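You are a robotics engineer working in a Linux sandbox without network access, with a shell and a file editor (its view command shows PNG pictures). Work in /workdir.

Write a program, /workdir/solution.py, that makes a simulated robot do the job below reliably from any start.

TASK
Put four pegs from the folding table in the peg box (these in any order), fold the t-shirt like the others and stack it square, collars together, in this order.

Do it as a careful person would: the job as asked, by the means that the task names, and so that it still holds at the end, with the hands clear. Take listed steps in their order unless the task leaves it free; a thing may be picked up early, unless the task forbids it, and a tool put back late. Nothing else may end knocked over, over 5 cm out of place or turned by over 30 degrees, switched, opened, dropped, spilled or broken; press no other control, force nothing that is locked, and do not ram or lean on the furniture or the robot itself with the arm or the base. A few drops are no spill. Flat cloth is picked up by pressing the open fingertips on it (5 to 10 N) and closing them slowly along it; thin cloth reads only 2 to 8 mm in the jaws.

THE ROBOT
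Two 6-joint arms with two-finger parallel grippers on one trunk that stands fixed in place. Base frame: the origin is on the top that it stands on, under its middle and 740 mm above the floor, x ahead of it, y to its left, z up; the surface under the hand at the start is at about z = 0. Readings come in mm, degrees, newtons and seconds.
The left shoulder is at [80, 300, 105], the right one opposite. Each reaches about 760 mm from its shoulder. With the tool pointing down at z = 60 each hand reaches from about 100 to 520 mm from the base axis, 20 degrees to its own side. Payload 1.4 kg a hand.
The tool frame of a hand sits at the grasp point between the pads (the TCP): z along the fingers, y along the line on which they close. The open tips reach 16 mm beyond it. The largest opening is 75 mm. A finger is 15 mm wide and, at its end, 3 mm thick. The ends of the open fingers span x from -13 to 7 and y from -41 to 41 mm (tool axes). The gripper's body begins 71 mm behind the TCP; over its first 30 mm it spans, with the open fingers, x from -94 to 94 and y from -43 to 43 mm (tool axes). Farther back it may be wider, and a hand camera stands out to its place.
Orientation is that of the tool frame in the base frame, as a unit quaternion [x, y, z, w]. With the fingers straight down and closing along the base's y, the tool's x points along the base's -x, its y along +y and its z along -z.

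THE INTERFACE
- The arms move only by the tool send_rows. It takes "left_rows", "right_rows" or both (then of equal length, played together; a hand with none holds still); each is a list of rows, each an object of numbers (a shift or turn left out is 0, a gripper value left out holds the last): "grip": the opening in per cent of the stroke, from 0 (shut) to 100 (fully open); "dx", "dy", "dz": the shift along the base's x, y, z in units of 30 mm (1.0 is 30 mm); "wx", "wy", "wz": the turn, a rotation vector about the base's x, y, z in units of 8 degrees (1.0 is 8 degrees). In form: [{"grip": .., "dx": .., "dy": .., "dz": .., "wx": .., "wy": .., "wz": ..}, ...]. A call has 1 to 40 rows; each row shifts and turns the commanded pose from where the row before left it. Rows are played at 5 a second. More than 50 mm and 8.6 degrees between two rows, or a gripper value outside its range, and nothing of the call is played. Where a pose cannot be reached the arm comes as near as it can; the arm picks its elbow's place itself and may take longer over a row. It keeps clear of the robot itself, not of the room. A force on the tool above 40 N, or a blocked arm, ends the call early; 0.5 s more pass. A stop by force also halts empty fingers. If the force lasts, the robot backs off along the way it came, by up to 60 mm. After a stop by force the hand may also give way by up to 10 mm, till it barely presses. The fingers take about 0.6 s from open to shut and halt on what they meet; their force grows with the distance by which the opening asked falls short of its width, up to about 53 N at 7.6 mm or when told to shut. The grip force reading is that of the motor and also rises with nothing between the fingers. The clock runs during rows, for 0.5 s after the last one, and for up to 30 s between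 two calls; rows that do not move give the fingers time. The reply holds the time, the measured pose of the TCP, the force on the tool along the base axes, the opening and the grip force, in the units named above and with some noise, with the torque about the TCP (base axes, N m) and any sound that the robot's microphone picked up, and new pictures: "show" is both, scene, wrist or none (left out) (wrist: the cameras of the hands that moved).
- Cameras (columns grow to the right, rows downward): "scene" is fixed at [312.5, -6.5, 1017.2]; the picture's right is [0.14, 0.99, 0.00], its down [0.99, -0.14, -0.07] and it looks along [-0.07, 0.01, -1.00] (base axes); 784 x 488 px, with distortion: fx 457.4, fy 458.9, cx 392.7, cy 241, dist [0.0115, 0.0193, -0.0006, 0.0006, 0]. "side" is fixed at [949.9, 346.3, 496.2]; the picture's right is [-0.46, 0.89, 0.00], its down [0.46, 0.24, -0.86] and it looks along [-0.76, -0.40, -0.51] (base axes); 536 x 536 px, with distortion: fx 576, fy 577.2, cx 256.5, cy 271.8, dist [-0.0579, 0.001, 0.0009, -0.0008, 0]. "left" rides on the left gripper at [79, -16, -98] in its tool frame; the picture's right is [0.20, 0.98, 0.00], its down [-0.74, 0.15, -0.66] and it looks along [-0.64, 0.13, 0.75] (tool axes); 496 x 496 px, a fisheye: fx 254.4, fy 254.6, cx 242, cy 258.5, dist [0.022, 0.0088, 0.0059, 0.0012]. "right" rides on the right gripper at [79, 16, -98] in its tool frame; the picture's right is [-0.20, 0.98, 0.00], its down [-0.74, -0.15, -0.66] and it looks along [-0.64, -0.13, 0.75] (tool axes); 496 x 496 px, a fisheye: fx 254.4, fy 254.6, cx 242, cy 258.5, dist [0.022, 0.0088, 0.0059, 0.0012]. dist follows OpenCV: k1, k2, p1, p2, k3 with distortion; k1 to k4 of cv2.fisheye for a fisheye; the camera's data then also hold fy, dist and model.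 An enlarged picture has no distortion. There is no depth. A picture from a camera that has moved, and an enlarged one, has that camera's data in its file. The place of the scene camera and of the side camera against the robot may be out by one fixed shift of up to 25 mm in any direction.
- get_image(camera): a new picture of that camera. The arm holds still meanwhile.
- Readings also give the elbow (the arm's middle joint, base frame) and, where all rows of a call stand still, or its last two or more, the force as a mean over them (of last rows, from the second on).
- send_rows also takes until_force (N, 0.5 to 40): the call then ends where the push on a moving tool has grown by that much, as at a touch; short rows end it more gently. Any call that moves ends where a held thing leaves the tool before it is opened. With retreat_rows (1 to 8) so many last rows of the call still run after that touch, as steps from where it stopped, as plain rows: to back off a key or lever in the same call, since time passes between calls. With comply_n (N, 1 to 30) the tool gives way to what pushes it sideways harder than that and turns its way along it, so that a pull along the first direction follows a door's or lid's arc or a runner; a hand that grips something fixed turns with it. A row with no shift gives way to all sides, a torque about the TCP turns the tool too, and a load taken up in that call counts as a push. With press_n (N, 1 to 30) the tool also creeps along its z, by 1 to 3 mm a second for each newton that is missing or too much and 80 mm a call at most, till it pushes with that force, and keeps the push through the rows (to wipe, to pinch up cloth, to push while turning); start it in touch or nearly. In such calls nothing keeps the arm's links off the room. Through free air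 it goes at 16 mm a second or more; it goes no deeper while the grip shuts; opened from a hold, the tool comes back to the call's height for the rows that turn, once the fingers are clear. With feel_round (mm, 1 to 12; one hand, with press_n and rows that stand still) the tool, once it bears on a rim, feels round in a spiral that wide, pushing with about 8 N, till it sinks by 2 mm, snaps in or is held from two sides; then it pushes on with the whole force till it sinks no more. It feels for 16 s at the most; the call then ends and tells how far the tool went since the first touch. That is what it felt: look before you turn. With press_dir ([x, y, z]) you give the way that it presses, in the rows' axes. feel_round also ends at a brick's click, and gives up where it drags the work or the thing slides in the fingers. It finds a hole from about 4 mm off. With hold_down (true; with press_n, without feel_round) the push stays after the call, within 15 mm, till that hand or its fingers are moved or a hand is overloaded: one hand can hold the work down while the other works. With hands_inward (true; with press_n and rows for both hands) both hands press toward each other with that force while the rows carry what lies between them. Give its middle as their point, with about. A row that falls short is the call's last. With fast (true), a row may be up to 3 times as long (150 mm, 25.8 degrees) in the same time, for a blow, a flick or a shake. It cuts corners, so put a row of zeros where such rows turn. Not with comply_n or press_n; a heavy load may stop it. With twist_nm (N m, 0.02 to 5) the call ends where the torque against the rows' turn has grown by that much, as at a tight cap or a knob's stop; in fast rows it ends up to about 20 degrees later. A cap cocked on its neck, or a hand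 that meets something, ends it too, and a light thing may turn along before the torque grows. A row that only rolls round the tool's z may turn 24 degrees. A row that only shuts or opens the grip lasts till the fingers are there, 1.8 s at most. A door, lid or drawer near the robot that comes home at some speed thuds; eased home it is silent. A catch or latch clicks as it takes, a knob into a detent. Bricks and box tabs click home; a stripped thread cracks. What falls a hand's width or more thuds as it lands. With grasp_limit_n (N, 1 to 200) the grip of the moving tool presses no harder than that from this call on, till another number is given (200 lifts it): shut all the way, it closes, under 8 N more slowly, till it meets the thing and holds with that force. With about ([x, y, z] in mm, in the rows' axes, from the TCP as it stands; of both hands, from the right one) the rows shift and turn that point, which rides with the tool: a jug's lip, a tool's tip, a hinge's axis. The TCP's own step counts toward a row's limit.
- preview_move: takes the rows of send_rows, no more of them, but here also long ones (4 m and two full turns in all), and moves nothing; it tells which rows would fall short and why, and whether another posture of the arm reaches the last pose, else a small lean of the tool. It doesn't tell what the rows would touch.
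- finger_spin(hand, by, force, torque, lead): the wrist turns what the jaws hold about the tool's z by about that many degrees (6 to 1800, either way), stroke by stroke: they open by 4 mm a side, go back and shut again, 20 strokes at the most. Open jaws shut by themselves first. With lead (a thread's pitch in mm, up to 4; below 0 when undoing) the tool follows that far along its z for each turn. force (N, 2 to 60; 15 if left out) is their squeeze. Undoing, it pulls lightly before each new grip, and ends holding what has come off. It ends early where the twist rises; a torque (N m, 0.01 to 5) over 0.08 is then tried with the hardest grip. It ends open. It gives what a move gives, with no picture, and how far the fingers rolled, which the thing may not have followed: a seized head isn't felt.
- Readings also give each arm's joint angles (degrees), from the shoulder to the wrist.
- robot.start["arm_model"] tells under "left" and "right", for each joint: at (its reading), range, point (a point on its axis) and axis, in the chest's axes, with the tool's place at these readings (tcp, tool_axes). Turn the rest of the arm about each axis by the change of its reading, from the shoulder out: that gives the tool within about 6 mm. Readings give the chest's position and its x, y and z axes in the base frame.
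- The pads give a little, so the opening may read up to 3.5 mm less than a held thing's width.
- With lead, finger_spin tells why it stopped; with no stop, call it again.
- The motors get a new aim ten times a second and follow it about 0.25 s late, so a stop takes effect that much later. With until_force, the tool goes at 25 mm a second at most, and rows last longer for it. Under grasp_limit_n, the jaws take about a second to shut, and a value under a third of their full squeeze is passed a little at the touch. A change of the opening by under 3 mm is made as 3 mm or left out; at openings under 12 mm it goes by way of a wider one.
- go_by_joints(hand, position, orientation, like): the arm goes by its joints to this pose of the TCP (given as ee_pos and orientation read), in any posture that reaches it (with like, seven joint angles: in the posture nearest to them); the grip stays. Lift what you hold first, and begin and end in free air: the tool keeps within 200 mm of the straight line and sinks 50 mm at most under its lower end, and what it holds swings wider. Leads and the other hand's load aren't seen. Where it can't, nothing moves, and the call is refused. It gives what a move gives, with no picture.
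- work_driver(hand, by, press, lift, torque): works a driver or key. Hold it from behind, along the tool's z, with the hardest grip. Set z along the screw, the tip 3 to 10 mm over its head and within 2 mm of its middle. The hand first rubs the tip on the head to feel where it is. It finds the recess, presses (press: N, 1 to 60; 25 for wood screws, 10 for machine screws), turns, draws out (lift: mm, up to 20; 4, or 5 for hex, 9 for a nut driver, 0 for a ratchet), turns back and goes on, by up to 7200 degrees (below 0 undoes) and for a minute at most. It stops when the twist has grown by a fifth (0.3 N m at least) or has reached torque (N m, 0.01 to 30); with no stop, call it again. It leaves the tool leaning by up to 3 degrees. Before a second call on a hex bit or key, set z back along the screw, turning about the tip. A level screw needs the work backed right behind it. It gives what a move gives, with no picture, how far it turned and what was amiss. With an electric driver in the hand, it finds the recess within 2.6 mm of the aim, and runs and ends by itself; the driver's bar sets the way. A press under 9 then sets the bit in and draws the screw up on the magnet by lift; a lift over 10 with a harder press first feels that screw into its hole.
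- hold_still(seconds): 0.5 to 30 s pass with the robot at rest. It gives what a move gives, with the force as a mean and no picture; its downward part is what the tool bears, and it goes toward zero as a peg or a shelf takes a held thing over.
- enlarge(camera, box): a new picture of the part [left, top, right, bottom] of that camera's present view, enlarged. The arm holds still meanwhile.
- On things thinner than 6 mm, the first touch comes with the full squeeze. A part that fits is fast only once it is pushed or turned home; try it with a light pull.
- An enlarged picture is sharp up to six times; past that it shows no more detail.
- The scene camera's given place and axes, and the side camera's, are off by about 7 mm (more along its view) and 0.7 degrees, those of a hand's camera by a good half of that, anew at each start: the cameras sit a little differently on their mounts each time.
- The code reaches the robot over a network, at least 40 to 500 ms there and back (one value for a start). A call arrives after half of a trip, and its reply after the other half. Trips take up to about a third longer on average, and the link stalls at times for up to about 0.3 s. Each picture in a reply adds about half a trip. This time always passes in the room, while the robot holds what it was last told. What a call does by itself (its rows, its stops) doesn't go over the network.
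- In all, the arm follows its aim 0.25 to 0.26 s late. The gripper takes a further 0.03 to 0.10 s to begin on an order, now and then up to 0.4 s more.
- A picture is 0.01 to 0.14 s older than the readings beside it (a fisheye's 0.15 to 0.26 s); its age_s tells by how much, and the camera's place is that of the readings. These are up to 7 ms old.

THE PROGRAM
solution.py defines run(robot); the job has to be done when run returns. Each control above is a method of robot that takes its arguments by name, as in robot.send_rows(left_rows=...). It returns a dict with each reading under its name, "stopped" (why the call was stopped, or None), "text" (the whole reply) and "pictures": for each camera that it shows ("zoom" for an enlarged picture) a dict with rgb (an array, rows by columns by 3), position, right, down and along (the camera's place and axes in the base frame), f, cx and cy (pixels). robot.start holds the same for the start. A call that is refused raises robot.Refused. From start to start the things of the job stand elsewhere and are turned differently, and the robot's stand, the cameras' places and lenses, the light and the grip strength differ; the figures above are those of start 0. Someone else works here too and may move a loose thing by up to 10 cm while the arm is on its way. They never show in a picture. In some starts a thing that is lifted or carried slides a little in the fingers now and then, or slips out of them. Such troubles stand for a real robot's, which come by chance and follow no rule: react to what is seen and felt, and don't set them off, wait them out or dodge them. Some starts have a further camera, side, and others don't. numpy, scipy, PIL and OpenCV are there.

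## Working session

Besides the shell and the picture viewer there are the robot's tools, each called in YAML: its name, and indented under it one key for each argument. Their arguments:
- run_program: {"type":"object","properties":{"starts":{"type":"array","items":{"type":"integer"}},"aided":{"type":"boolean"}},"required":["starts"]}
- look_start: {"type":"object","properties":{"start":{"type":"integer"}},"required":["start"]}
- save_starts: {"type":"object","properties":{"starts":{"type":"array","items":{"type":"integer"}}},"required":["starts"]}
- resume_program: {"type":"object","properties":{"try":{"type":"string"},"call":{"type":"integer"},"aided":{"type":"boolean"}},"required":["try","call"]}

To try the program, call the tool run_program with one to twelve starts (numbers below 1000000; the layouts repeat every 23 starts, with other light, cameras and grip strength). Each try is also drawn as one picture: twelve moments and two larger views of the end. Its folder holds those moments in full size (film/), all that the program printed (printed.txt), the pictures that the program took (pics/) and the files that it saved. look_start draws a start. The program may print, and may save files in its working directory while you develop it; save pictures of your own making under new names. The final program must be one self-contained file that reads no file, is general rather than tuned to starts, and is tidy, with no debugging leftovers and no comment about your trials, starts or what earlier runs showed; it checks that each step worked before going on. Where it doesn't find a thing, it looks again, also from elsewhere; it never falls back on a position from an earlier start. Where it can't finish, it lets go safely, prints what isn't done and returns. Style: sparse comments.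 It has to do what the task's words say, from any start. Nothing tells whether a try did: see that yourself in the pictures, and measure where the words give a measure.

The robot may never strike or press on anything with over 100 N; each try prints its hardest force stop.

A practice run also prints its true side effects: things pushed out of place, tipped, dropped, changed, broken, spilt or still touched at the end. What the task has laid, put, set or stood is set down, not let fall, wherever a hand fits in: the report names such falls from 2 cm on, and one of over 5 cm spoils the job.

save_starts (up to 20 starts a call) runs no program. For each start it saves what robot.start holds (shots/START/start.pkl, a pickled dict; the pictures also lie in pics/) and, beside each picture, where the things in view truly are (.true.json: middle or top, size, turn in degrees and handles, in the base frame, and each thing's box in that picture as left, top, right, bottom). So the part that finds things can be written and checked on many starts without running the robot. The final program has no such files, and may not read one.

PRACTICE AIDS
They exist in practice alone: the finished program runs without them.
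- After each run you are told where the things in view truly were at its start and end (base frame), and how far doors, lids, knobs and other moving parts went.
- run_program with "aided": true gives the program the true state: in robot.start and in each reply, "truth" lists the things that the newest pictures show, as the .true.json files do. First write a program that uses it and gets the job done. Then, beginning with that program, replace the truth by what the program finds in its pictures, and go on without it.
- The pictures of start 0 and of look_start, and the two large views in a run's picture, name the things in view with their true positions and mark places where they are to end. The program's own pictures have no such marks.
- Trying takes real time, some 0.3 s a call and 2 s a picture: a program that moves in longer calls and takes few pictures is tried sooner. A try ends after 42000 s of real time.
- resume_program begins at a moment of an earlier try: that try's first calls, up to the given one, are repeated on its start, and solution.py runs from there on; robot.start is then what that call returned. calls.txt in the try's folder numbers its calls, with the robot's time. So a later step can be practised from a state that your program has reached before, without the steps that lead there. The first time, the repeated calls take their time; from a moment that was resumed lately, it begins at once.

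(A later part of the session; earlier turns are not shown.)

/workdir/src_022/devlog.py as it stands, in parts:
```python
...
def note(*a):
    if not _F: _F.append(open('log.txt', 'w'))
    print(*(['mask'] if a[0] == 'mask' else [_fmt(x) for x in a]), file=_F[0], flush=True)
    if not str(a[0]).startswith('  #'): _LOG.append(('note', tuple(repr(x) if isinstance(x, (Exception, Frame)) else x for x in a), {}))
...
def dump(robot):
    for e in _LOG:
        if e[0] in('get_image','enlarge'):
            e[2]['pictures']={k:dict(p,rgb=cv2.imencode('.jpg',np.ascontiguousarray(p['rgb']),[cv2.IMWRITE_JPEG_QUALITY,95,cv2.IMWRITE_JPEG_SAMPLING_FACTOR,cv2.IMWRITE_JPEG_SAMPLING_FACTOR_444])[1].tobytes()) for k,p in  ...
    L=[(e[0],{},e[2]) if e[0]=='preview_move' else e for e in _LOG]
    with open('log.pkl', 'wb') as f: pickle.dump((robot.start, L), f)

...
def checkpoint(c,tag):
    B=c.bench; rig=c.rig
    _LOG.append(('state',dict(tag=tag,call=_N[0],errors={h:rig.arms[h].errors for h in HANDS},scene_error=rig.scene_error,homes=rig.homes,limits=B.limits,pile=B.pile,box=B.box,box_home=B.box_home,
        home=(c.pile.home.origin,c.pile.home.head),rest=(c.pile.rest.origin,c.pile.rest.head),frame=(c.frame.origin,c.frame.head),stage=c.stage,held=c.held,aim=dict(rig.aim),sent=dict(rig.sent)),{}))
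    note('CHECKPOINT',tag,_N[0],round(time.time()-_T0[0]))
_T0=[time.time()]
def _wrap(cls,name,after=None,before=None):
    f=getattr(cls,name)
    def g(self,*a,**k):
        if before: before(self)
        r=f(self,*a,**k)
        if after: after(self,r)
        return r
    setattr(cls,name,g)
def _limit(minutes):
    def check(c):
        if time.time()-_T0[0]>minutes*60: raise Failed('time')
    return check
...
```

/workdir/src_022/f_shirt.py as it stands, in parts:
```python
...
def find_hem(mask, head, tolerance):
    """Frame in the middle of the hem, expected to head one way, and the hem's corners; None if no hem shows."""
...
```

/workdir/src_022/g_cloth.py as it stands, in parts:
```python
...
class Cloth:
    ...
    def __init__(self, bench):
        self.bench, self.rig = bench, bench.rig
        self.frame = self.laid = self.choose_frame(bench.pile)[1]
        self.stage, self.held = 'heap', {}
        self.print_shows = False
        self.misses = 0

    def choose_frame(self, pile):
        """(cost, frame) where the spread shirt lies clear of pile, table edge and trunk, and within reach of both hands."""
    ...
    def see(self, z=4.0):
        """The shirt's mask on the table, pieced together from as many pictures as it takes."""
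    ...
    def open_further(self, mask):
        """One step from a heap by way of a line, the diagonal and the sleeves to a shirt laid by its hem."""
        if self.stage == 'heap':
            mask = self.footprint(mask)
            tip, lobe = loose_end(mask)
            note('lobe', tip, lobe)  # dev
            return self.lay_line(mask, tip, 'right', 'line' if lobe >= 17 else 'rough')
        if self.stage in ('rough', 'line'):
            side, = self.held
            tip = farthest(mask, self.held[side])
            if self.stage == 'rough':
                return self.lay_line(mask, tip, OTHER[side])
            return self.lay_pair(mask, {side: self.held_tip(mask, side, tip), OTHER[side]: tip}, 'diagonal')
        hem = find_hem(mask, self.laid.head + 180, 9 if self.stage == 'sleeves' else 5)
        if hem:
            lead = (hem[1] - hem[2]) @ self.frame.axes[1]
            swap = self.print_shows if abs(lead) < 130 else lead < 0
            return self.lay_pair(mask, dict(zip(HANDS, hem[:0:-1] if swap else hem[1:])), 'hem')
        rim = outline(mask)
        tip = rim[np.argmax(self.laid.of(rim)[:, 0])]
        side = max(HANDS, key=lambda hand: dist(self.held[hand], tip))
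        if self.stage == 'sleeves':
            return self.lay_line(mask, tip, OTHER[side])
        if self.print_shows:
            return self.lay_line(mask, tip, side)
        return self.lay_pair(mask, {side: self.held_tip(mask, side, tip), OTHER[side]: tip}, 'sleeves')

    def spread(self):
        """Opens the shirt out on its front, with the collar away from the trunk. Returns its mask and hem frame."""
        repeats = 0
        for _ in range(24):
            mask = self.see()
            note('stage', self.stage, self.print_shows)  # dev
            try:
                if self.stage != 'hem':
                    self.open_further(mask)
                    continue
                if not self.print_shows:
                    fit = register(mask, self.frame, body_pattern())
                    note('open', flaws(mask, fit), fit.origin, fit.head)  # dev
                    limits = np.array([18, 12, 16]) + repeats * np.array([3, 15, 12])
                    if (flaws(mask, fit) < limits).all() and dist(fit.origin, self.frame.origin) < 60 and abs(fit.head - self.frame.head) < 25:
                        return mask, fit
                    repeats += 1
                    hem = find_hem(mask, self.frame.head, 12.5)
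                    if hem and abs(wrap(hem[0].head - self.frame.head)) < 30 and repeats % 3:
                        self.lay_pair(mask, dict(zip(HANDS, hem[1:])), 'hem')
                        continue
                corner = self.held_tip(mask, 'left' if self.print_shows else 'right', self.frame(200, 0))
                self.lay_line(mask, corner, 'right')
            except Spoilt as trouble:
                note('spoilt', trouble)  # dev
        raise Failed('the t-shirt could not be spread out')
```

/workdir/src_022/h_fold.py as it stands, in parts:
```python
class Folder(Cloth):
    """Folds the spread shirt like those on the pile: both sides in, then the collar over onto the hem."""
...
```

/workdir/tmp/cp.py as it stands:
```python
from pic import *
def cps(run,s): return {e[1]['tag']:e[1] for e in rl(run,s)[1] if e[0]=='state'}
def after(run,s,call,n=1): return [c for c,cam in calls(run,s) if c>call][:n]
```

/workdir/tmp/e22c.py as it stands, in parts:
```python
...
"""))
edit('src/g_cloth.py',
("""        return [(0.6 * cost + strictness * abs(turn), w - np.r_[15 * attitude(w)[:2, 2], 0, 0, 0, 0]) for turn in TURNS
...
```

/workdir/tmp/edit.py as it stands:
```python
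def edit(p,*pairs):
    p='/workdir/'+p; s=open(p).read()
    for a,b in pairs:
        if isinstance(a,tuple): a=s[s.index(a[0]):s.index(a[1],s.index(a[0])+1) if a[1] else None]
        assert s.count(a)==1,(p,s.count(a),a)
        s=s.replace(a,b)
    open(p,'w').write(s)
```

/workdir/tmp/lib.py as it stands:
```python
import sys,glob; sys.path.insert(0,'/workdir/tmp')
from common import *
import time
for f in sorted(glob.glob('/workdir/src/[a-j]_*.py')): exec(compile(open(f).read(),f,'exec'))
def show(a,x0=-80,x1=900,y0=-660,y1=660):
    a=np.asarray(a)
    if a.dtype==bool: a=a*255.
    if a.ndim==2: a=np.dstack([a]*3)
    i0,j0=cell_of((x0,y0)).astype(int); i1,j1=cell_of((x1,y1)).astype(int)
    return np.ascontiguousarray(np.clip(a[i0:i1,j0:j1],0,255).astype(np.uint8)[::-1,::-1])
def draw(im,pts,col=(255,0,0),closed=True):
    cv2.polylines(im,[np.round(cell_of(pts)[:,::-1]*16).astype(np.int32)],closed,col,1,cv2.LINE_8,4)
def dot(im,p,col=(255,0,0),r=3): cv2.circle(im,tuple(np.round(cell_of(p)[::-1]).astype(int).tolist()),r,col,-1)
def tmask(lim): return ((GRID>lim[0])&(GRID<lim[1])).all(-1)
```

```bash
cd /workdir && cat > tmp/e22z.py <<'E'
from edit import edit
edit('src/g_cloth.py',
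("hem = find_hem(mask, self.laid.head + 180, 9 if self.stage == 'sleeves' else 5)","hem = find_hem(mask, self.laid.head + 180, 9)"),
("        self.misses = 0\n\n    def choose_frame","        self.misses, self.lays_left = 0, 36\n\n    def choose_frame"),
("        for _ in range(24):\n            mask = self.see()\n","        while self.lays_left:\n            self.lays_left -= 1\n            mask = self.see()\n"),
)
E
python3 tmp/e22z.py && cat > src/exp14.py <<'E'


_wrap(Cloth,'open_further',before=_limit(135))
_wrap(Stacker,'clear_space',lambda c,r:checkpoint(c,'heap'))
_wrap(Stacker,'inspect',before=lambda c:checkpoint(c,'final'))
_expect=Folder.expect
def _lenient(self,excess,what):
    if 'square on' in what: return note('expect',what,excess)
    _expect(self,excess,what)
Folder.expect=_lenient
_run=run
def run(robot):
    _T0[0]=time.time(); note('BEGIN',time.strftime('%H:%M:%S',time.gmtime()))
    try: _run(robot); note('END',time.time()-_T0[0])
    except Exception as e:
        import traceback; note(traceback.format_exc()); print(repr(e)[:100])
    finally: dump(robot)
E
./build.sh exp14; cat src/b_rig.py src/c_view.py
```

```text
2281 solution.py


class Rig:
    """Plays paths of true waypoints as rows and keeps track of the commanded poses."""

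    def __init__(self, robot):
        self.robot = robot
        self.last = robot.start
        self.arms = {hand: Arm(hand) for hand in HANDS}
        self.aim, self.sent = {}, {}
        self.scene_error, self.grain = np.zeros(6), None
        self.homes = {hand: self.reading(hand) for hand in HANDS}
        for hand in HANDS:
            self.sync(hand)

    def call(self, name, **args):
        reply = getattr(self.robot, name)(**args)
        if 'left_ee_pos' in reply:
            self.last = reply
        return reply

    def reading(self, hand):
        return np.array(self.last[hand + '_ee_pos'], float), Rot.from_quat(self.last[hand + '_orientation']).as_matrix()

    def pos(self, hand):
        return self.arms[hand].true_pose(*self.reading(hand))[0]

    def width(self, hand):
        return float(self.last[hand + '_width'])

    def sync(self, hand, pose=None):
        self.sent[hand] = pose or self.reading(hand)
        self.aim[hand] = self.arms[hand].describe(*self.arms[hand].true_pose(*self.sent[hand]))

    def here(self, hand, z=None, shift=(0.0, 0.0)):
        w = self.aim[hand]
        return waypoint(w[:2] + shift, w[2] if z is None else z, w[3], w[4:])

    def track(self, paths, speeds):
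        """Cuts paths with equally many waypoints into rows; also tells the row at which each leg begins."""
        knots = {h: [self.aim[h]] + [self.arms[h].within(w) for w in np.atleast_2d(p)] for h, p in paths.items()}
        track = {h: [k[0]] for h, k in knots.items()}
        lead, begins = next(iter(paths)), []
        for i, speed in enumerate(np.broadcast_to(speeds, len(knots[lead]) - 1)):
            begins.append(len(track[lead]) - 1)
            limit = (135.0, 23.0) if speed > 230 else (47.0, 8.0)
            count = max(self.steps(k[i], k[i + 1], speed / 5, min(limit[1], max(8.0, speed / 22))) for k in knots.values())
            for j in range(1, count + 1):
                goal = {h: self.arms[h].within(k[i] + (k[i + 1] - k[i]) * j / count, 1.5) for h, k in knots.items()}
                parts = max(self.steps(track[h][-1], goal[h], *limit) for h in knots)
                for h in knots:
                    track[h] += list(np.linspace(track[h][-1], goal[h], parts + 1)[1:])
        return {h: t[1:] for h, t in track.items()}, begins

    @staticmethod
    def steps(a, b, length, angle):
        turn = max(np.linalg.norm(turn_between(attitude(a), attitude(b))), abs(b[3] - a[3]))
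        return max(1, math.ceil(max(dist(a[:3], b[:3]) / length, turn / angle)))

    def rows(self, hand, poses):
        rows = []
        for (p, R), (q, S) in zip([self.sent[hand]] + poses, poses):
            values = np.r_[(q - p) / 30, turn_between(R, S) / 8]
            rows.append(dict(zip(('dx', 'dy', 'dz', 'wx', 'wy', 'wz'), map(float, values))))
        return rows

    def move(self, paths, speed=230.0, opening=None, rest=0, **options):
        """Follows the paths; speed and opening (mm) may be given per leg. Returns whether all rows ran."""
        track, begins = self.track(paths, speed)
        orders = {row: w for row, w in zip(begins, opening if isinstance(opening, list) else [opening]) if w is not None}
        return self.play({h: t + t[-1:] * rest for h, t in track.items()}, orders, **options)

    def play(self, track, orders, **options):
        poses = {h: [self.arms[h].order(w) for w in t] for h, t in track.items()}
        rows = {h: self.rows(h, p) for h, p in poses.items()}
        for hand, (i, opening) in itertools.product(rows, orders.items()):
            rows[hand][i]['grip'] = float(np.clip(opening / 0.75, 0, 100))
        sizes = np.array([[math.hypot(r['dx'], r['dy'], r['dz']) * 30 / 49.8, math.hypot(r['wx'], r['wy'], r['wz']) * 8 / 8.55]
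                          for hand_rows in rows.values() for r in hand_rows])
        if sizes.max() > 1:
            options['fast'] = True
        for first in range(0, len(sizes) // len(rows), 40):
            reply = self.call('send_rows', **{h + '_rows': r[first:first + 40] for h, r in rows.items()}, **options)
            cut_short = bool(reply.get('stopped')) or 'approached as far' in reply.get('text', '')
            for hand in rows:
                last = min(first + 40, len(rows[hand])) - 1
                self.aim[hand], self.sent[hand] = track[hand][last], poses[hand][last]
                if cut_short:
                    self.sync(hand)
            if cut_short:
                return False
        return True

    def jaws(self, hand, opening, **options):
        return self.move({hand: self.here(hand)}, opening=opening, **options)

    def ways(self, goals, height=150.0, low=85.0):
        """(tight, legs) of plans for going to the goals, the best first: high or low, wide or drawn in, together or in turn."""
        routes = {hand: [] if hand in goals else [(0, None, self.arms[hand].sweep(self.aim[hand]))] for hand in HANDS}
        for drawn_in, z in itertools.product((False, True), (height, low)):
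            for hand, goal in goals.items():
                arm = self.arms[hand]
                path = arm.route(self.aim[hand], goal, z, drawn_in) + [goal]
                swept = arm.sweep([self.aim[hand]] + path)
                routes[hand].append((40 * (z < height) + 30 * drawn_in + 4 * max(0, 6 - arm.room(swept)) ** 2, path, swept))
            found = []
            for both in itertools.product(*routes.values()):
                costs, paths, swept = (dict(zip(HANDS, values)) for values in zip(*both))
                plans = [([{h: paths[h] for h in goals}], gaps_between(*swept.values()))]
                for one, other in itertools.permutations(goals, 2):
                    gaps = np.r_[gaps_between(swept[one], swept[other][0]), gaps_between(swept[one][-1], swept[other])]
                    plans.append(([{one: paths[one]}, {other: paths[other]}], gaps))
                found += [(np.sum(np.maximum(36 - gaps, 0) ** 2) + 40 * len(legs) + sum(costs.values()), gaps.min() < 55, legs)
                          for legs, gaps in plans]
            found.sort(key=lambda option: option[0])
            if found[0][0] < 100:
                break
        beginnings = {}
        for _, tight, legs in found:
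            beginnings.setdefault(tuple(map(id, legs[0].values())), (tight, legs))
        return list(beginnings.values())

    def passable(self, legs):
        """Whether the robot lets the arms take these legs, one after the other, from where they are."""
        track = {hand: [] for leg in legs for hand in leg}
        for leg in legs:
            count = len(next(iter(leg.values())))
            for hand, path in track.items():
                path += list(leg.get(hand, (path[-1:] or [self.aim[hand]]) * count))
        rows = {h + '_rows': self.rows(h, [self.arms[h].order(self.arms[h].within(w)) for w in t]) for h, t in track.items()}
        try:
            return 'fall short' not in self.call('preview_move', **rows)['text']
        except self.robot.Refused:
            return False

    def travel(self, goals, height=150.0, **options):
        """Goes over everything on the table to the goals."""
        for attempt in range(5):
            plans = self.ways(goals, height, 85.0 if attempt < 2 else 65.0)
            open_ways = (legs for tight, legs in plans[attempt // 3:][:16] if not (tight or attempt) or self.passable(legs))
            if all(self.move(paths, speed=430, **options) for paths in next(open_ways, plans[attempt % len(plans)][1])):
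                return True
        return False

    def park(self, hands=HANDS):
        goals = {h: waypoint((112, 590 * SIDE[h]), 200, 80 * SIDE[h]) for h in hands}
        goals = {h: w for h, w in goals.items() if dist(self.aim[h][:3], w[:3]) > 25}
        if goals:
            self.travel(goals, rest=1)
        for hand in goals:
            if dist(self.reading(hand)[0], self.sent[hand][0]) > 5:
                self.sync(hand)

    def put_down(self):
        """Lowers whatever a hand still holds, and lets go of it."""
        for hand in HANDS:
            self.sync(hand)
            if 0.4 < self.width(hand) < 20:
                self.move({hand: self.here(hand, 18)}, speed=100, until_force=12)
                self.move({hand: [self.here(hand), self.here(hand, 120)]}, speed=100, opening=[30, None])

    def can_follow(self, paths):
        """Whether the arms, coming from where they are, take these waypoints without meeting the robot or the chair."""
        if any(self.arms[h].chair_room(self.arms[h].sweep(path)) < 0 for h, path in paths.items()):
            return False
        return self.passable(self.ways({h: path[0] for h, path in paths.items()})[0][1] + [paths])

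    def scene_view(self, region=None):
        """A picture of the scene camera, enlarged to a region's corners where those are given."""
        picture = self.robot.start['pictures']['scene']
        if region is not None:
            pixels = View(picture).moved(self.scene_error).pixels(np.c_[region, np.zeros(len(region))])
            size = np.array(picture['rgb'].shape[1::-1]) - 1
            box = np.r_[np.clip(pixels.min(0), 0, size - 80), np.clip(pixels.max(0), 80, size)]
            picture = self.call('enlarge', camera='scene', box=[int(v) for v in box])['pictures']['zoom']
        else:
            picture = self.call('get_image', camera='scene')['pictures']['scene']
        return View(picture).moved(self.scene_error)

    def wrist_view(self, hand):
        picture = self.call('get_image', camera=hand)['pictures'][hand]
        view = View(picture)
        view.hide_gripper(*self.reading(hand), self.width(hand))
        return view.on_arm(self.arms[hand], *self.reading(hand))

    def peek(self, point, radius, hands=HANDS):
        """A wrist picture of a round patch of the table, from as straight above as an arm can manage."""
        ring = np.array([at(point + radius * way(a), 20) for a in range(0, 360, 30)])
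        options = []
        for hand in hands:
            arm, picture = self.arms[hand], self.robot.start['pictures'][hand]
            p, R = self.homes[hand]
            lens = View(picture)
            lens.hide_gripper(p, R, 0)
            az = arm.radial(point)
            for back, z, roll in itertools.product(range(-120, 281, 50), (160, 230, 300), (0, 45, -45, 90, -90)):
                w = arm.fitted(waypoint(point - back * way(az), z, az + roll))
                if w is None or arm.span(point) - back < 210 or dist(w[:2], (0, 0)) < 200:
                    continue
                if arm.off_fence(w) < 260 and arm.chair_room(arm.sweep(w)) < 20:
                    continue
                turn = attitude(w) @ R.T
                view = View(picture, w[:3] + turn @ (lens.place - p), turn @ lens.axes)
                u, v = np.clip(view.pixels(ring), 0, len(lens.clear) - 1).astype(int).T
                missed = np.mean((lens.clear[v, u] == 0) | (np.minimum(u, v) < 8) | (np.maximum(u, v) > len(lens.clear) - 9))
                options.append((np.sum((ring - view.place) ** 2, 1).max() / view.place[2] ** 1.5 * (1 + 12 * missed), hand, w))
        if not options:
            return None
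        _, hand, w = min(options, key=lambda option: option[0])
        self.park([OTHER[hand]])
        self.travel({hand: w}, opening=0, rest=1)
        return anchored(self.wrist_view(hand), *self.grain)


CELL = 2.0
ORIGIN = np.array([-80.0, -660.0])
GRID = np.stack(np.meshgrid(np.arange(ORIGIN[0], 900, CELL), np.arange(ORIGIN[1], 660, CELL), indexing='ij'), -1)


def place_of(cells):
    return ORIGIN + CELL * np.asarray(cells, float)


def cell_of(points):
    return (np.asarray(points, float)[..., :2] - ORIGIN) / CELL


def disc(radius):
    return cv2.getStructuringElement(cv2.MORPH_ELLIPSE, (2 * int(round(radius / CELL)) + 1,) * 2)


def grown(mask, radius):
    change = cv2.dilate if radius > 0 else cv2.erode
    return change(mask.astype(np.uint8), disc(abs(radius))) > 0


def filled(polygon):
    mask = np.zeros(GRID.shape[:2], np.uint8)
    return cv2.fillPoly(mask, [np.round(cell_of(polygon)[:, ::-1] * 16).astype(np.int32)], 1, shift=4) > 0


def rectangle(centre, yaw, length, width):
    return centre + np.array([[1, 1], [-1, 1], [-1, -1], [1, -1]]) * (length / 2, width / 2) @ [way(yaw), way(yaw + 90)]


def largest(mask, weight=None):
    labels, count = ndimage.label(mask)
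    if count == 0:
        return mask
    return labels == 1 + np.argmax(ndimage.sum(mask if weight is None else weight, labels, range(1, count + 1)))


def sample(image, points):
    return ndimage.map_coordinates(image.astype(np.float32), np.moveaxis(cell_of(points), -1, 0), order=1)


def on_table(place, rays):
    return place[:2] - rays[:, :2] * place[2] / rays[:, 2:]


class View:
    """A picture with its camera's pose."""

    def __init__(self, picture, place=None, axes=None, clear=None):
        self.picture = picture
        self.place = np.array(picture['position'], float) if place is None else place
        self.axes = np.stack([picture['right'], picture['down'], picture['along']], 1) if axes is None else axes
        self.clear = np.ones(picture['rgb'].shape[:2], np.uint8) if clear is None else clear

    def moved(self, change):
        return View(self.picture, self.place + change[:3], rotation(change[3:]) @ self.axes, self.clear)

    def on_arm(self, arm, p, R):
        """The view as it truly lies when the tool reads as (p, R)."""
        q, S = arm.true_pose(p, R)
        place = q + S @ (R.T @ (self.place - p) + arm.errors[9:12])
        return View(self.picture, place, S @ rotation(arm.errors[12:15]) @ R.T @ self.axes, self.clear)

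    def hide_gripper(self, p, R, opening):
        cam = self.picture
        v, u = np.indices(self.clear.shape)
        a, b = (u - cam['cx']) / cam['f'], (v - cam['cy']) / cam['f']
        r = np.hypot(a, b) + 1e-6
        angle = r / (1 + cam.get('dist', [0])[0] * r * r)
        rays = np.stack([a / r * np.sin(angle), b / r * np.sin(angle), np.cos(angle)], -1) @ (R.T @ self.axes).T
        eye = R.T @ (self.place - p)
        hidden = r > 1.1
        for x in (14, -16):
            hit = eye + rays * ((x - eye[0]) / np.minimum(rays[..., :1], -1e-3))
            side, z = np.abs(hit[..., 1]) - opening / 2, hit[..., 2]
            hidden |= (z < 24) & (side > -7) & (side < 16 - 0.45 * z) | (z < -45)
        self.clear = (~hidden).astype(np.uint8)

    def pixels(self, points):
        cam = self.picture
        x, y, z = np.moveaxis((points - self.place) @ self.axes, -1, 0)
        k = cam.get('dist')
        if cam.get('model') == 'fisheye':
            r = np.hypot(x, y) + 1e-9
            t = np.arctan2(r, z)
            gain = t * np.polyval([*k[::-1], 1], t * t) / r
            a, b = x * gain, y * gain
        else:
            a, b = x / np.maximum(z, 1), y / np.maximum(z, 1)
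            if k is not None:
                r2 = np.minimum(a * a + b * b, 2)
                gain = np.polyval([k[4], k[1], k[0], 1], r2)
                a, b = (a * gain + 2 * k[2] * a * b + k[3] * (r2 + 2 * a * a),
                        b * gain + 2 * k[3] * a * b + k[2] * (r2 + 2 * b * b))
        return np.stack([cam['f'] * a + cam['cx'], cam.get('fy', cam['f']) * b + cam['cy']], -1)

    def plan(self, z=0.0):
        """The picture laid onto the level z, and where it shows something."""
        uv = self.pixels(np.dstack([GRID, np.full(GRID.shape[:2], z)])).astype(np.float32)
        rgb = cv2.remap(self.picture['rgb'].astype(np.float32), uv, None, cv2.INTER_LINEAR, borderMode=cv2.BORDER_REPLICATE)
        seen = cv2.remap(self.clear, uv, None, cv2.INTER_NEAREST) > 0
        return rgb + 4, seen & (self.slant() < 2.6)

    def slant(self):
        return np.hypot(*np.moveaxis(GRID - self.place[:2], -1, 0)) / self.place[2]

    def grain(self, slant=9.0):
        """The fine pattern of the bare table top."""
        rgb, seen = self.plan()
        r, g, b = cv2.split(cv2.GaussianBlur(rgb, (0, 0), 1))
        bright, red, blue = (cv2.GaussianBlur(tint, (0, 0), 1.5) for tint in tints(self, 0.0)[:3])
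        bare = (g < 2.6 * b) | (yellowness(bright, red, blue) < 0.15) & (np.abs(red) < 0.15)
        wood = grown(seen & bare & (r > 1.1 * g) & (r < 2.3 * g) & (g > 1.03 * b) & (self.slant() < slant), -6)
        level = np.log(rgb.sum(2) + 10)
        fine = cv2.GaussianBlur(level, (0, 0), 0.9) - cv2.GaussianBlur(level, (0, 0), 3)
        scale = 3 * np.median(np.abs(fine[wood])) if wood.any() else 1.0
        return (np.tanh(fine / scale) * wood).astype(np.float32), wood


def slopes(image):
    both = cv2.GaussianBlur(np.dstack([cv2.Sobel(image, -1, 1, 0), cv2.Sobel(image, -1, 0, 1)]), (0, 0), 0.8)
    return (both / (both.std((0, 1)) + 1e-6)).astype(np.float32)


def rough_match(view, reference, known):
    """The shift, rise and turn of a wrist view that best lays its grain on the reference."""
    grain, wood = view.grain(1.0)
    if (wood & known).sum() < 2000:
        return None
    middle, half, search = np.argwhere(wood & known).mean(0), 75, 36
    target = slopes(cv2.getRectSubPix(reference, (2 * (half + search),) * 2, tuple(middle[::-1])))
    tries = []
    for yaw, scale in itertools.product(np.arange(-7.5, 8, 1.5), np.arange(0.88, 1.13, 0.03)):
        warp = cv2.getRotationMatrix2D(tuple(middle[::-1]), yaw, scale)
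        warp[:, 2] += half - 0.5 - middle[::-1]
        score = cv2.matchTemplate(target, slopes(cv2.warpAffine(grain, warp, (2 * half,) * 2)), cv2.TM_CCORR)
        tries.append((score.max(), yaw, scale, *np.unravel_index(score.argmax(), score.shape)))
    _, yaw, scale, i, j = max(tries)
    place = at(place_of(middle + (i - search, j - search)), 0) + scale * rot_z(yaw) @ (view.place - at(place_of(middle), 0))
    return np.r_[place - view.place, 0, 0, yaw]


def patch_matches(view, reference, known, search, slant):
    """Rays of the view, the table points they match, weights across the grain, and the patches tried."""
    grain, wood = view.grain(slant)
    n, edge = 16, 16 + search
    share = cv2.blur((wood & known).astype(np.float32), (2 * n, 2 * n))
    cells = edge + 12 * np.argwhere(share[edge:-edge:12, edge:-edge:12] > 0.7)
    found = []
    for r, c in cells:
        score = cv2.matchTemplate(reference[r - edge:r + edge, c - edge:c + edge], grain[r - n:r + n, c - n:c + n],
                                  cv2.TM_CCOEFF_NORMED).astype(float)
        i, j = np.unravel_index(score.argmax(), score.shape)
        if score[i, j] < 0.45 or not 0 < min(i, j) <= max(i, j) < 2 * search:
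            continue
        s = score[i - 1:i + 2, j - 1:j + 2]
        mixed = (s[0, 2] + s[2, 0] - s[0, 0] - s[2, 2]) / 4
        curve = np.array([[2 * s[1, 1] - s[0, 1] - s[2, 1], mixed], [mixed, 2 * s[1, 1] - s[1, 0] - s[1, 2]]])
        if np.linalg.det(curve) > 1e-6:
            step = np.linalg.solve(curve, [s[2, 1] - s[0, 1], s[1, 2] - s[1, 0]]) / 2
            if np.abs(step).max() < 1.5:
                found.append((at(place_of((r, c)), 0), place_of((r + i - search, c + j - search) + step),
                              np.linalg.cholesky(curve / np.trace(curve)).T))
    if len(found) < 10:
        return None
    points, targets, weights = map(np.array, zip(*found))
    return (points - view.place) @ view.axes, targets, weights, len(cells)


def mismatch(view, rays, targets, weights):
    return np.einsum('nij,nj->ni', weights, on_table(view.place, rays @ view.axes.T) - targets).ravel()


def fine_match(view, reference, known, change):
    """From a first guess, the change of a wrist view's pose that lays its grain on the reference, and the matches; else None."""
    for search, slant, spread in ((5, 0.8, 2.0), (5, 1.1, 1.5), (4, 1.4, 1.0), (3, 1.6, 0.5)):
        found = None if change is None else patch_matches(view.moved(change), reference, known, search, slant)
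        if found is None:
            return None
        change = optimize.least_squares(lambda x: np.r_[mismatch(view.moved(x), *found[:3]), x[:3] / 60, x[3:] / 8],
                                        change, loss='cauchy', f_scale=spread).x
    close = np.abs(mismatch(view.moved(change), *found[:3])).reshape(-1, 2).max(1) < 0.8
    return (change, [part[close] for part in found[:3]]) if close.sum() > max(25, 0.55 * found[3]) else None


def match_grain(view, reference, known):
    return fine_match(view, reference, known, rough_match(view, reference, known))


def anchored(view, reference, known):
    """A wrist view with its pose corrected by the grain, where enough of that shows."""
    match = fine_match(view, reference, known, np.zeros(6)) or match_grain(view, reference, known)
    return view.moved(match[0]) if match and len(match[1][0]) > 40 else view


def adjust(scene, shots, arms, homes):
    """Fits the arms' errors to (hand, reading, view, matches) shots; returns the misfit left and the scene camera's error."""
    spread = np.r_[[15.0] * 3, [0.6] * 3, np.tile([1.5] * 6 + [0.5] * 3 + [2.5] * 3 + [0.3] * 3 + [25] * 3, 2)]
    usual = np.zeros(42)
    usual[[12, 30]] = 0.8

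    def errors(x):
        arms['left'].errors, arms['right'].errors = x[6:24], x[24:]
        true_scene = scene.moved(x[:6])
        for hand, reading, view, (rays, targets, weights) in shots:
            sights = (np.c_[targets, np.zeros(len(targets))] - scene.place) @ scene.axes @ true_scene.axes.T
            yield mismatch(view.on_arm(arms[hand], *reading), rays, on_table(true_scene.place, sights), weights)

    def residuals(x):
        parts = [6 * np.arcsinh(error / 2) / math.sqrt(len(error)) for error in errors(x)]
        parts += [(arms[hand].true_pose(p, R)[0] - p) / 2 for hand, (p, R) in homes.items()]
        return np.concatenate(parts + [(x - usual) / spread])

    best = optimize.least_squares(residuals, usual, x_scale=spread, max_nfev=30).x
    return sum(np.mean(error ** 2) for error in errors(best)) / max(len(shots), 1), best[:6]


def calibrate(scene, shots, arms, homes):
    """Adjusts the arms, leaving out a shot that is at odds with the others; returns the scene camera's error."""
    if adjust(scene, shots, arms, homes)[0] > 0.5:
        shots = min((shots[:i] + shots[i + 1:] for i in range(len(shots))), key=lambda some: adjust(scene, some, arms, homes)[0])
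    return adjust(scene, shots, arms, homes)[1]
```

```bash
cd /workdir && cat sim/go.py sim/t13.py; cat tmp/state.py
```

```text
import sys,glob,time,pickle; sys.path.insert(0,'/workdir/sim')
from fake import *
for f in sorted(glob.glob('/workdir/src/[a-j]_*.py')): exec(compile(open(f).read(),f,'exec'))
def _fmt(x):
    if isinstance(x, np.ndarray): return np.round(x).astype(int).tolist()
    if isinstance(x, (float, np.floating)): return round(float(x), 1)
    if isinstance(x, (list, tuple)): return [_fmt(y) for y in x]
    if isinstance(x, Frame): return _fmt([x.origin,x.head])
    if isinstance(x, dict): return {k: _fmt(y) for k, y in x.items()}
    return x
FILM=[]; LOG=[]; R=[None]; VERB=[0]
def note(*a):
    if a[0]=='mask': FILM.append(label(R[0].overview(260),len(FILM))); return
    LOG.append(a)
    if VERB[0]>1 or VERB[0] and a[0] not in('stretch','lacking','pinch'): print(*[_fmt(x) for x in a])
def setup(n,seed=0,**kw):
    r=R[0]=Fake(n,seed,**kw); rig=Rig(r); b=Bench(rig); b.limits=r.lim.astype(float); b.table=((GRID>r.lim[0])&(GRID<r.lim[1])).all(-1); b.pile=r.pile; b.box=(np.array([31.,-124]),180.)
    return r,rig,b
def film(r,every=1,size=260,side=False,cols=7,crop=None):
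    ims=[]; keep=r.c.p.copy()
    for t,p,hands in r.film[::every]:
        r.c.X[:,:3]=p; im=r.overview(size,side).copy(); k=size/860
        for h,q in hands.items():
            if not side: cv2.circle(im,(int(size*.55-q[1]*k),int(size*.5-(q[0]-400)*k)),3,(255,0,0),-1)
        if crop: im=im[int(size*crop[0]):int(size*crop[1]),int(size*crop[2]):int(size*crop[3])]
        ims.append(label(im,f'{t:.1f} '+' '.join(str(int(q[2])) for q in hands.values())))
    r.c.X[:,:3]=keep; sheet(ims,cols)
from go import *
from go import _fmt
import itertools
VERB[0]=0
def truepush(P,T,stroke,rng,c):
    # T: true pose (x,y,head); the tip follows the planned path from the measured pose
    start=(complex(*P.frame.origin),P.frame.head)
    err=complex(*rng.normal(0,4,2)); n=spin(P.sides[stroke])
    pts=[]
    for sh in np.linspace(0,1,40):
        ce,he=(v[stroke] for v in P.pushed(*start,sh)); pts.append(ce+spin(he)*P.contacts[stroke]+err)
    z,h=complex(T[0],T[1]),T[2]; back=-(P.contacts[stroke]/n).real
    pts=list(np.linspace(pts[0]-26*n*spin(start[1]),pts[0],10))+pts
    for a,b in zip(pts,pts[1:]):
        rot=spin(h)*n; q=(b-z)/rot
        if q.real<=-back: continue
        v=(b-a)/rot; x,y=-back,q.imag; D=c*c+x*x+y*y
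        vx=((c*c+x*x)*v.real+x*y*v.imag)/D; vy=(x*y*v.real+(c*c+y*y)*v.imag)/D
        if abs(vy)>0.5*vx:
            m=math.copysign(.5,vy); k=v.real/(1-y*(x*m-y)/c/c); vx,vy=k,k*m
        z+=rot*complex(vx,vy); h+=math.degrees((x*vy-y*vx)/c/c)
    return np.array([z.real,z.imag,h])
def quick(P,T,s,rng):
    ce,he=(v[s] for v in P.pushed(complex(T[0],T[1]),T[2])); l=P.lengths[s]; ce+=complex(rng.normal(0,8),rng.normal(0,2+.08*l))*spin(T[2]+P.sides[s]); return np.array([ce.real,ce.imag,he+rng.normal(0,2+.035*l)])
for n in eval(sys.argv[1]):
  for seed in range(int(sys.argv[2])):
    r,rig,b=setup(n,1,heap='none'); rng=np.random.default_rng(seed+n*7); c=rng.uniform(62,90)
    t=time.time(); S=Stacker(b); P=S.pile; T=[np.r_[P.frame.origin,P.frame.head]]
    fr=S.frame; P.note_cloth(filled(rectangle(fr(95,0),fr.head,230,190)))
    old=P.push; fails=[0]; log=[]
    rig.move=lambda *a,**k:True; rig.travel=lambda *a,**k:True; rig.park=lambda *a,**k:True
    rig.pos=lambda h:np.zeros(3); lim=r.lim; rig.arms["left"].fence=lim[1]-(165,0) if lim[1][0]<800 else np.array([2e3,2e3])
    def push(s):
        f=P.frame; ok=old(s)
        if ok:
            g=P.frame; P.frame=f; T[0]=quick(P,T[0],s,rng); l=[l for l in LOG if l[0]=='push'][-1]
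            log.append(f"{l[1][0]}{int(l[2])}/{int(l[5])}/{int(l[4])}"+(str(_fmt(T[0])).replace(' ','') if len(sys.argv)>3 else ''))
        else: fails[0]+=1
        return ok
    def locate(before=None): m=T[0]+rng.normal(0,1,3)*(3,3,1.5); P.frame=Frame(m[:2],m[2]); b.pile=(m[:2],m[2]+180,P.length,P.width)
    P.push=push; P.locate=locate
    cl=P.cloth; S.see=lambda z:cl&False; P.note_cloth(cl&False); S.clear_space(); log.append(f'[{_fmt(S.frame)} {[_fmt(l[3]) for l in LOG if l[0]=="frame"][-1]}]'); pk=Frame(S.frame(90+rng.normal(5,15),rng.normal(0,8)),S.frame.head+rng.normal(0,3)); P.note_cloth(filled(rectangle(pk.origin,pk.head,238,198)))
    a=P.slide(functools.partial(P.out_of_line,pk)); out=T[0].copy(); log.append('|')
    P.top=64; P.note_cloth(P.cloth&False); b_=P.slide_to(P.home)
    print(n,f'c{c:.0f}',round(a),np.round(out).astype(int),round(b_),np.round(T[0]-np.r_[P.home.origin,P.home.head]).astype(int),'fails',fails[0],' '.join(log),f'{time.time()-t:.0f}s',flush=True)
from cp import *
import lib
class _Robot:
    class Refused(Exception): pass
def states(run,s,tag): return [e[1] for e in rl(run,s)[1] if e[0]=='state' and e[1]['tag']==tag]
def masks(run,s):
    out=[];c=0
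    for e in rl(run,s)[1]:
        if e[0]=='note' and e[1][0]=='mask': out.append((c,np.unpackbits(e[1][1])[:GRID[...,0].size].reshape(GRID.shape[:2]).astype(bool)))
        elif e[0]not in('note','state'): c=e[2]['call']
    return out
def restore(run,s,st):
    lib.note=lambda *a:None
    r=_Robot(); r.start=rl(run,s)[0]; rig=Rig(r); rig.scene_error=st['scene_error']
    for h in HANDS: rig.arms[h].errors=st['errors'][h]
    rig.aim=dict(st['aim']); rig.sent=dict(st['sent']); rig.can_follow=lambda p:True
    b=Bench(rig); b.limits=st['limits']; b.table=tmask(b.limits); b.pile=st['pile']; b.box=st['box']; b.box_home=st['box_home']
    c=Stacker.__new__(Stacker); c.bench,c.rig=b,rig; c.frame=c.laid=Frame(*st['frame']); c.stage,c.held=st['stage'],st['held']; c.misses=0; c.print_shows=False
    c.size=np.array(b.pile[2:])+(3,2); c.patience=2; c.pile=Pile(b); c.pile.home=Frame(*st['home']); c.pile.rest=Frame(*st['rest'])
    return c
```

```bash
cd /workdir && head -30 sim/t15.py; echo ----; head -20 sim/t17.py; echo ----; head -20 sim/t18.py; python3 -c "import pyflakes" 2>&1 | tail -1
```

```text
from go import *
VERB[0]=1
import go; go.snap=lambda c:None
go.record=lambda *a:None
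n=int(sys.argv[1]); r,rig,b=setup(n,1,heap='none'); t=time.time(); c=Stacker(b); P=c.pile; c.clear_space=lambda:None
go.flaws=lambda *a:np.zeros(3)
r.flat(c.frame(20,0),c.frame.head); c.stage='hem'; c.held={'left':c.frame(25,140),'right':c.frame(25,-140)}
def slide(ex):
    goal=Frame((480,35),0) if isinstance(ex,functools.partial) else P.home
    r.pile=(goal.origin,goal.head+180,219.,181.); m=r.lim.mean(0); d=(r.lim[1]-r.lim[0])/2; r.c.set_obstacles([(*m,0,*d,0),(*r.pile[0],r.pile[1],110,91,42)]); P.frame=goal; P.locate(); r.rec=25; return -1
P.slide=slide
def stop(m): raise Failed("respread")
c.open_further=stop; c.lay_line=lambda *a:stop(0); c.patience=0
try: c.stack()
except (Failed,Spoilt) as e: print(repr(e))
print('real',round(time.time()-t)); sheet(FILM,7,'/workdir/tmp/b.png')
if r.film: film(r,side=True,cols=8)
----
from go import *
import common
from go import _fmt
for n in (0,1,3,6,13,18,21,4,8,22):
    r,rig,b=setup(n,1,heap='none')
    if n in(3,6,13,21): b.pile=(np.array([b.pile[0][0],{3:345,6:330,13:310,21:325}[n]]),*b.pile[1:])
    if n==6 or n==13: pass
    c=Cloth(b); t=time.time()
    f=c.place(along(SPREAD_WIDE, 40), [(h, (s, u * SIDE[h])) for h in HANDS for s, u in ((0, 235), (295, 135))]); out=[_fmt(c.frame),'wide',_fmt(f),_fmt(LOG[-1][2]),f'{time.time()-t:.1f}s']
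    for hand,side in itertools.product(HANDS,HANDS):
        start, end = np.array([(55, -190), (345, 235)] if hand == side else [(345, -220), (95, 210)]) * (1, SIDE[side])
        line = rectangle((start + end) / 2, heading(end - start), 320, 130)
        e=c.place(along(line[[0, 1, 2, 3, 0]], 40), [(hand, end), (side, end), (OTHER[side], start)])([start, end]); out+=[hand[0]+side[0],str(_fmt(e)).replace(' ',''),round(LOG[-1][2])]
    print(n,*out)
for s,call in((87,170),(90,177),(73,180),(70,179)):
    st,L=common.runlog('018',s); e=next(e for e in L if e[0]=='send_rows' and e[2]['call']==call)
    for h in HANDS: rig.arms[h].errors=e[2]['errors'][h]; rig.sync(h,e[2]['reading'][h])
    t=time.time(); W=rig.ways({h: waypoint((112, 590 * SIDE[h]), 200, 80 * SIDE[h]) for h in HANDS}); print(s,f'{time.time()-t:.1f}s')
    for tight,legs in W[:3]:
        cur={h:rig.aim[h] for h in HANDS}; gs=[]
----
from go import *
import go
go.snap=lambda c:None; go.record=lambda *a:None
r,rig,b=setup(0,1,heap='none'); c=Stacker(b); P=c.pile; P.frame=Frame((470,25),5)
class Pk: pass
for base,fr in ((0.,Frame((205,0),-3)),(42.,Frame((440,22),3))):
    p=Pk(); p.frame=fr; p.size=np.array([224.,184]); mask=filled(rectangle(fr.origin,fr.head,*p.size))
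    c.pinch=lambda *a:None; c.let_go=lambda *a:None
    def carry(paths,speed,**k):
        for h,path in paths.items(): print(h,[np.round(np.r_[P.frame.of(fingertips(w,4).mean(0)[:2])+(110,0),fingertips(w,4).mean(0)[2],math.hypot(*w[4:])]).astype(int).tolist() for w in path])
    c.carry=carry; c.transfer(mask,p,base)
ModuleNotFoundError: No module named 'pyflakes'
```

```bash
cd /workdir && sed -i "s/    r=R\[0\]=Fake(n,seed,\*\*kw); rig=Rig(r); b=Bench(rig);/    r=R[0]=Fake(n,seed,**kw); rig=Rig(r); rig.grain=(np.zeros(GRID.shape[:2],np.float32),np.zeros(GRID.shape[:2],bool)); b=Bench(rig);/" sim/go.py && cd sim && timeout 200 python3 -u t18.py 2>&1 | tail -5; timeout 350 python3 -u t15.py 0 2>&1 | cut -c1-150 | tail -22
```

```text
left [[-64, 55, 39, 12], [-35, 57, 88, 12], [35, 64, 136, 12], [118, 68, 177, 21], [152, 68, 137, 21], [179, 68, 95, 21], [203, 68, 54, 20]]
right [[-83, -79, 42, 36], [-51, -77, 91, 36], [28, -71, 138, 36], [117, -66, 179, 41], [151, -66, 139, 41], [178, -66, 97, 40], [203, -66, 57, 42]]
left [[156, 64, 83, 30], [116, 67, 178, 32], [150, 67, 137, 32], [177, 67, 96, 32], [202, 67, 55, 31]]
right [[154, -65, 84, 36], [118, -62, 178, 36], [153, -62, 138, 38], [179, -62, 96, 38], [204, -62, 56, 38]]
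left folded [[119, 11], -4.9] [0, -1, -3, -4, -4]
expect the left side is not folded straight -15.9
try 11.4 [2.6, 4.6]
turned {'right': [-4, -1, 0], 'left': [4, 1, 0]}
strip [[548, -28], -5.9] 401.3 [80, 80, 79, 79, 81] [-80, -81, -81, -81, -80]
expect the sides are not folded straight -1.3
try 53.4 [25.2, 21.3]
turned {'left': [0, 0, 0], 'right': [0, 0, 0]}
packet [[186, 12], -6.5] [233, 189] 3.9 0.9 [1, -3, 2]
expect the collar is not folded over straight -15.1
pile at [454, 347] 174.0 220.1 183.8 [[452, 347], -6.0]
packet [[186, 12], -6.5] [233, 189] 3.9 0.9 [1, -3, 2]
pile at [481, 35] 179.8 220.1 183.9 [[480, 35], 0]
packet [[186, 12], -6.5] [233, 189] 3.9 0.9 [1, -3, 2]
try 34.2 [24.5, 9.8]
laid {'left': [0, 0, 0], 'right': [0, 0, 0]}
packet [[498, 38], -0.5] [222, 214] 3.7 0.9 [-2, -8, 9]
showing None
on pile [[481, 35], -0.2] [17, 3] -0.3 10.8 20.2
expect the t-shirt does not lie square on the pile 4.8
pile at [499, 39] 181.4 230.3 221.7 [[481, 35], -0.2]
real 74
```

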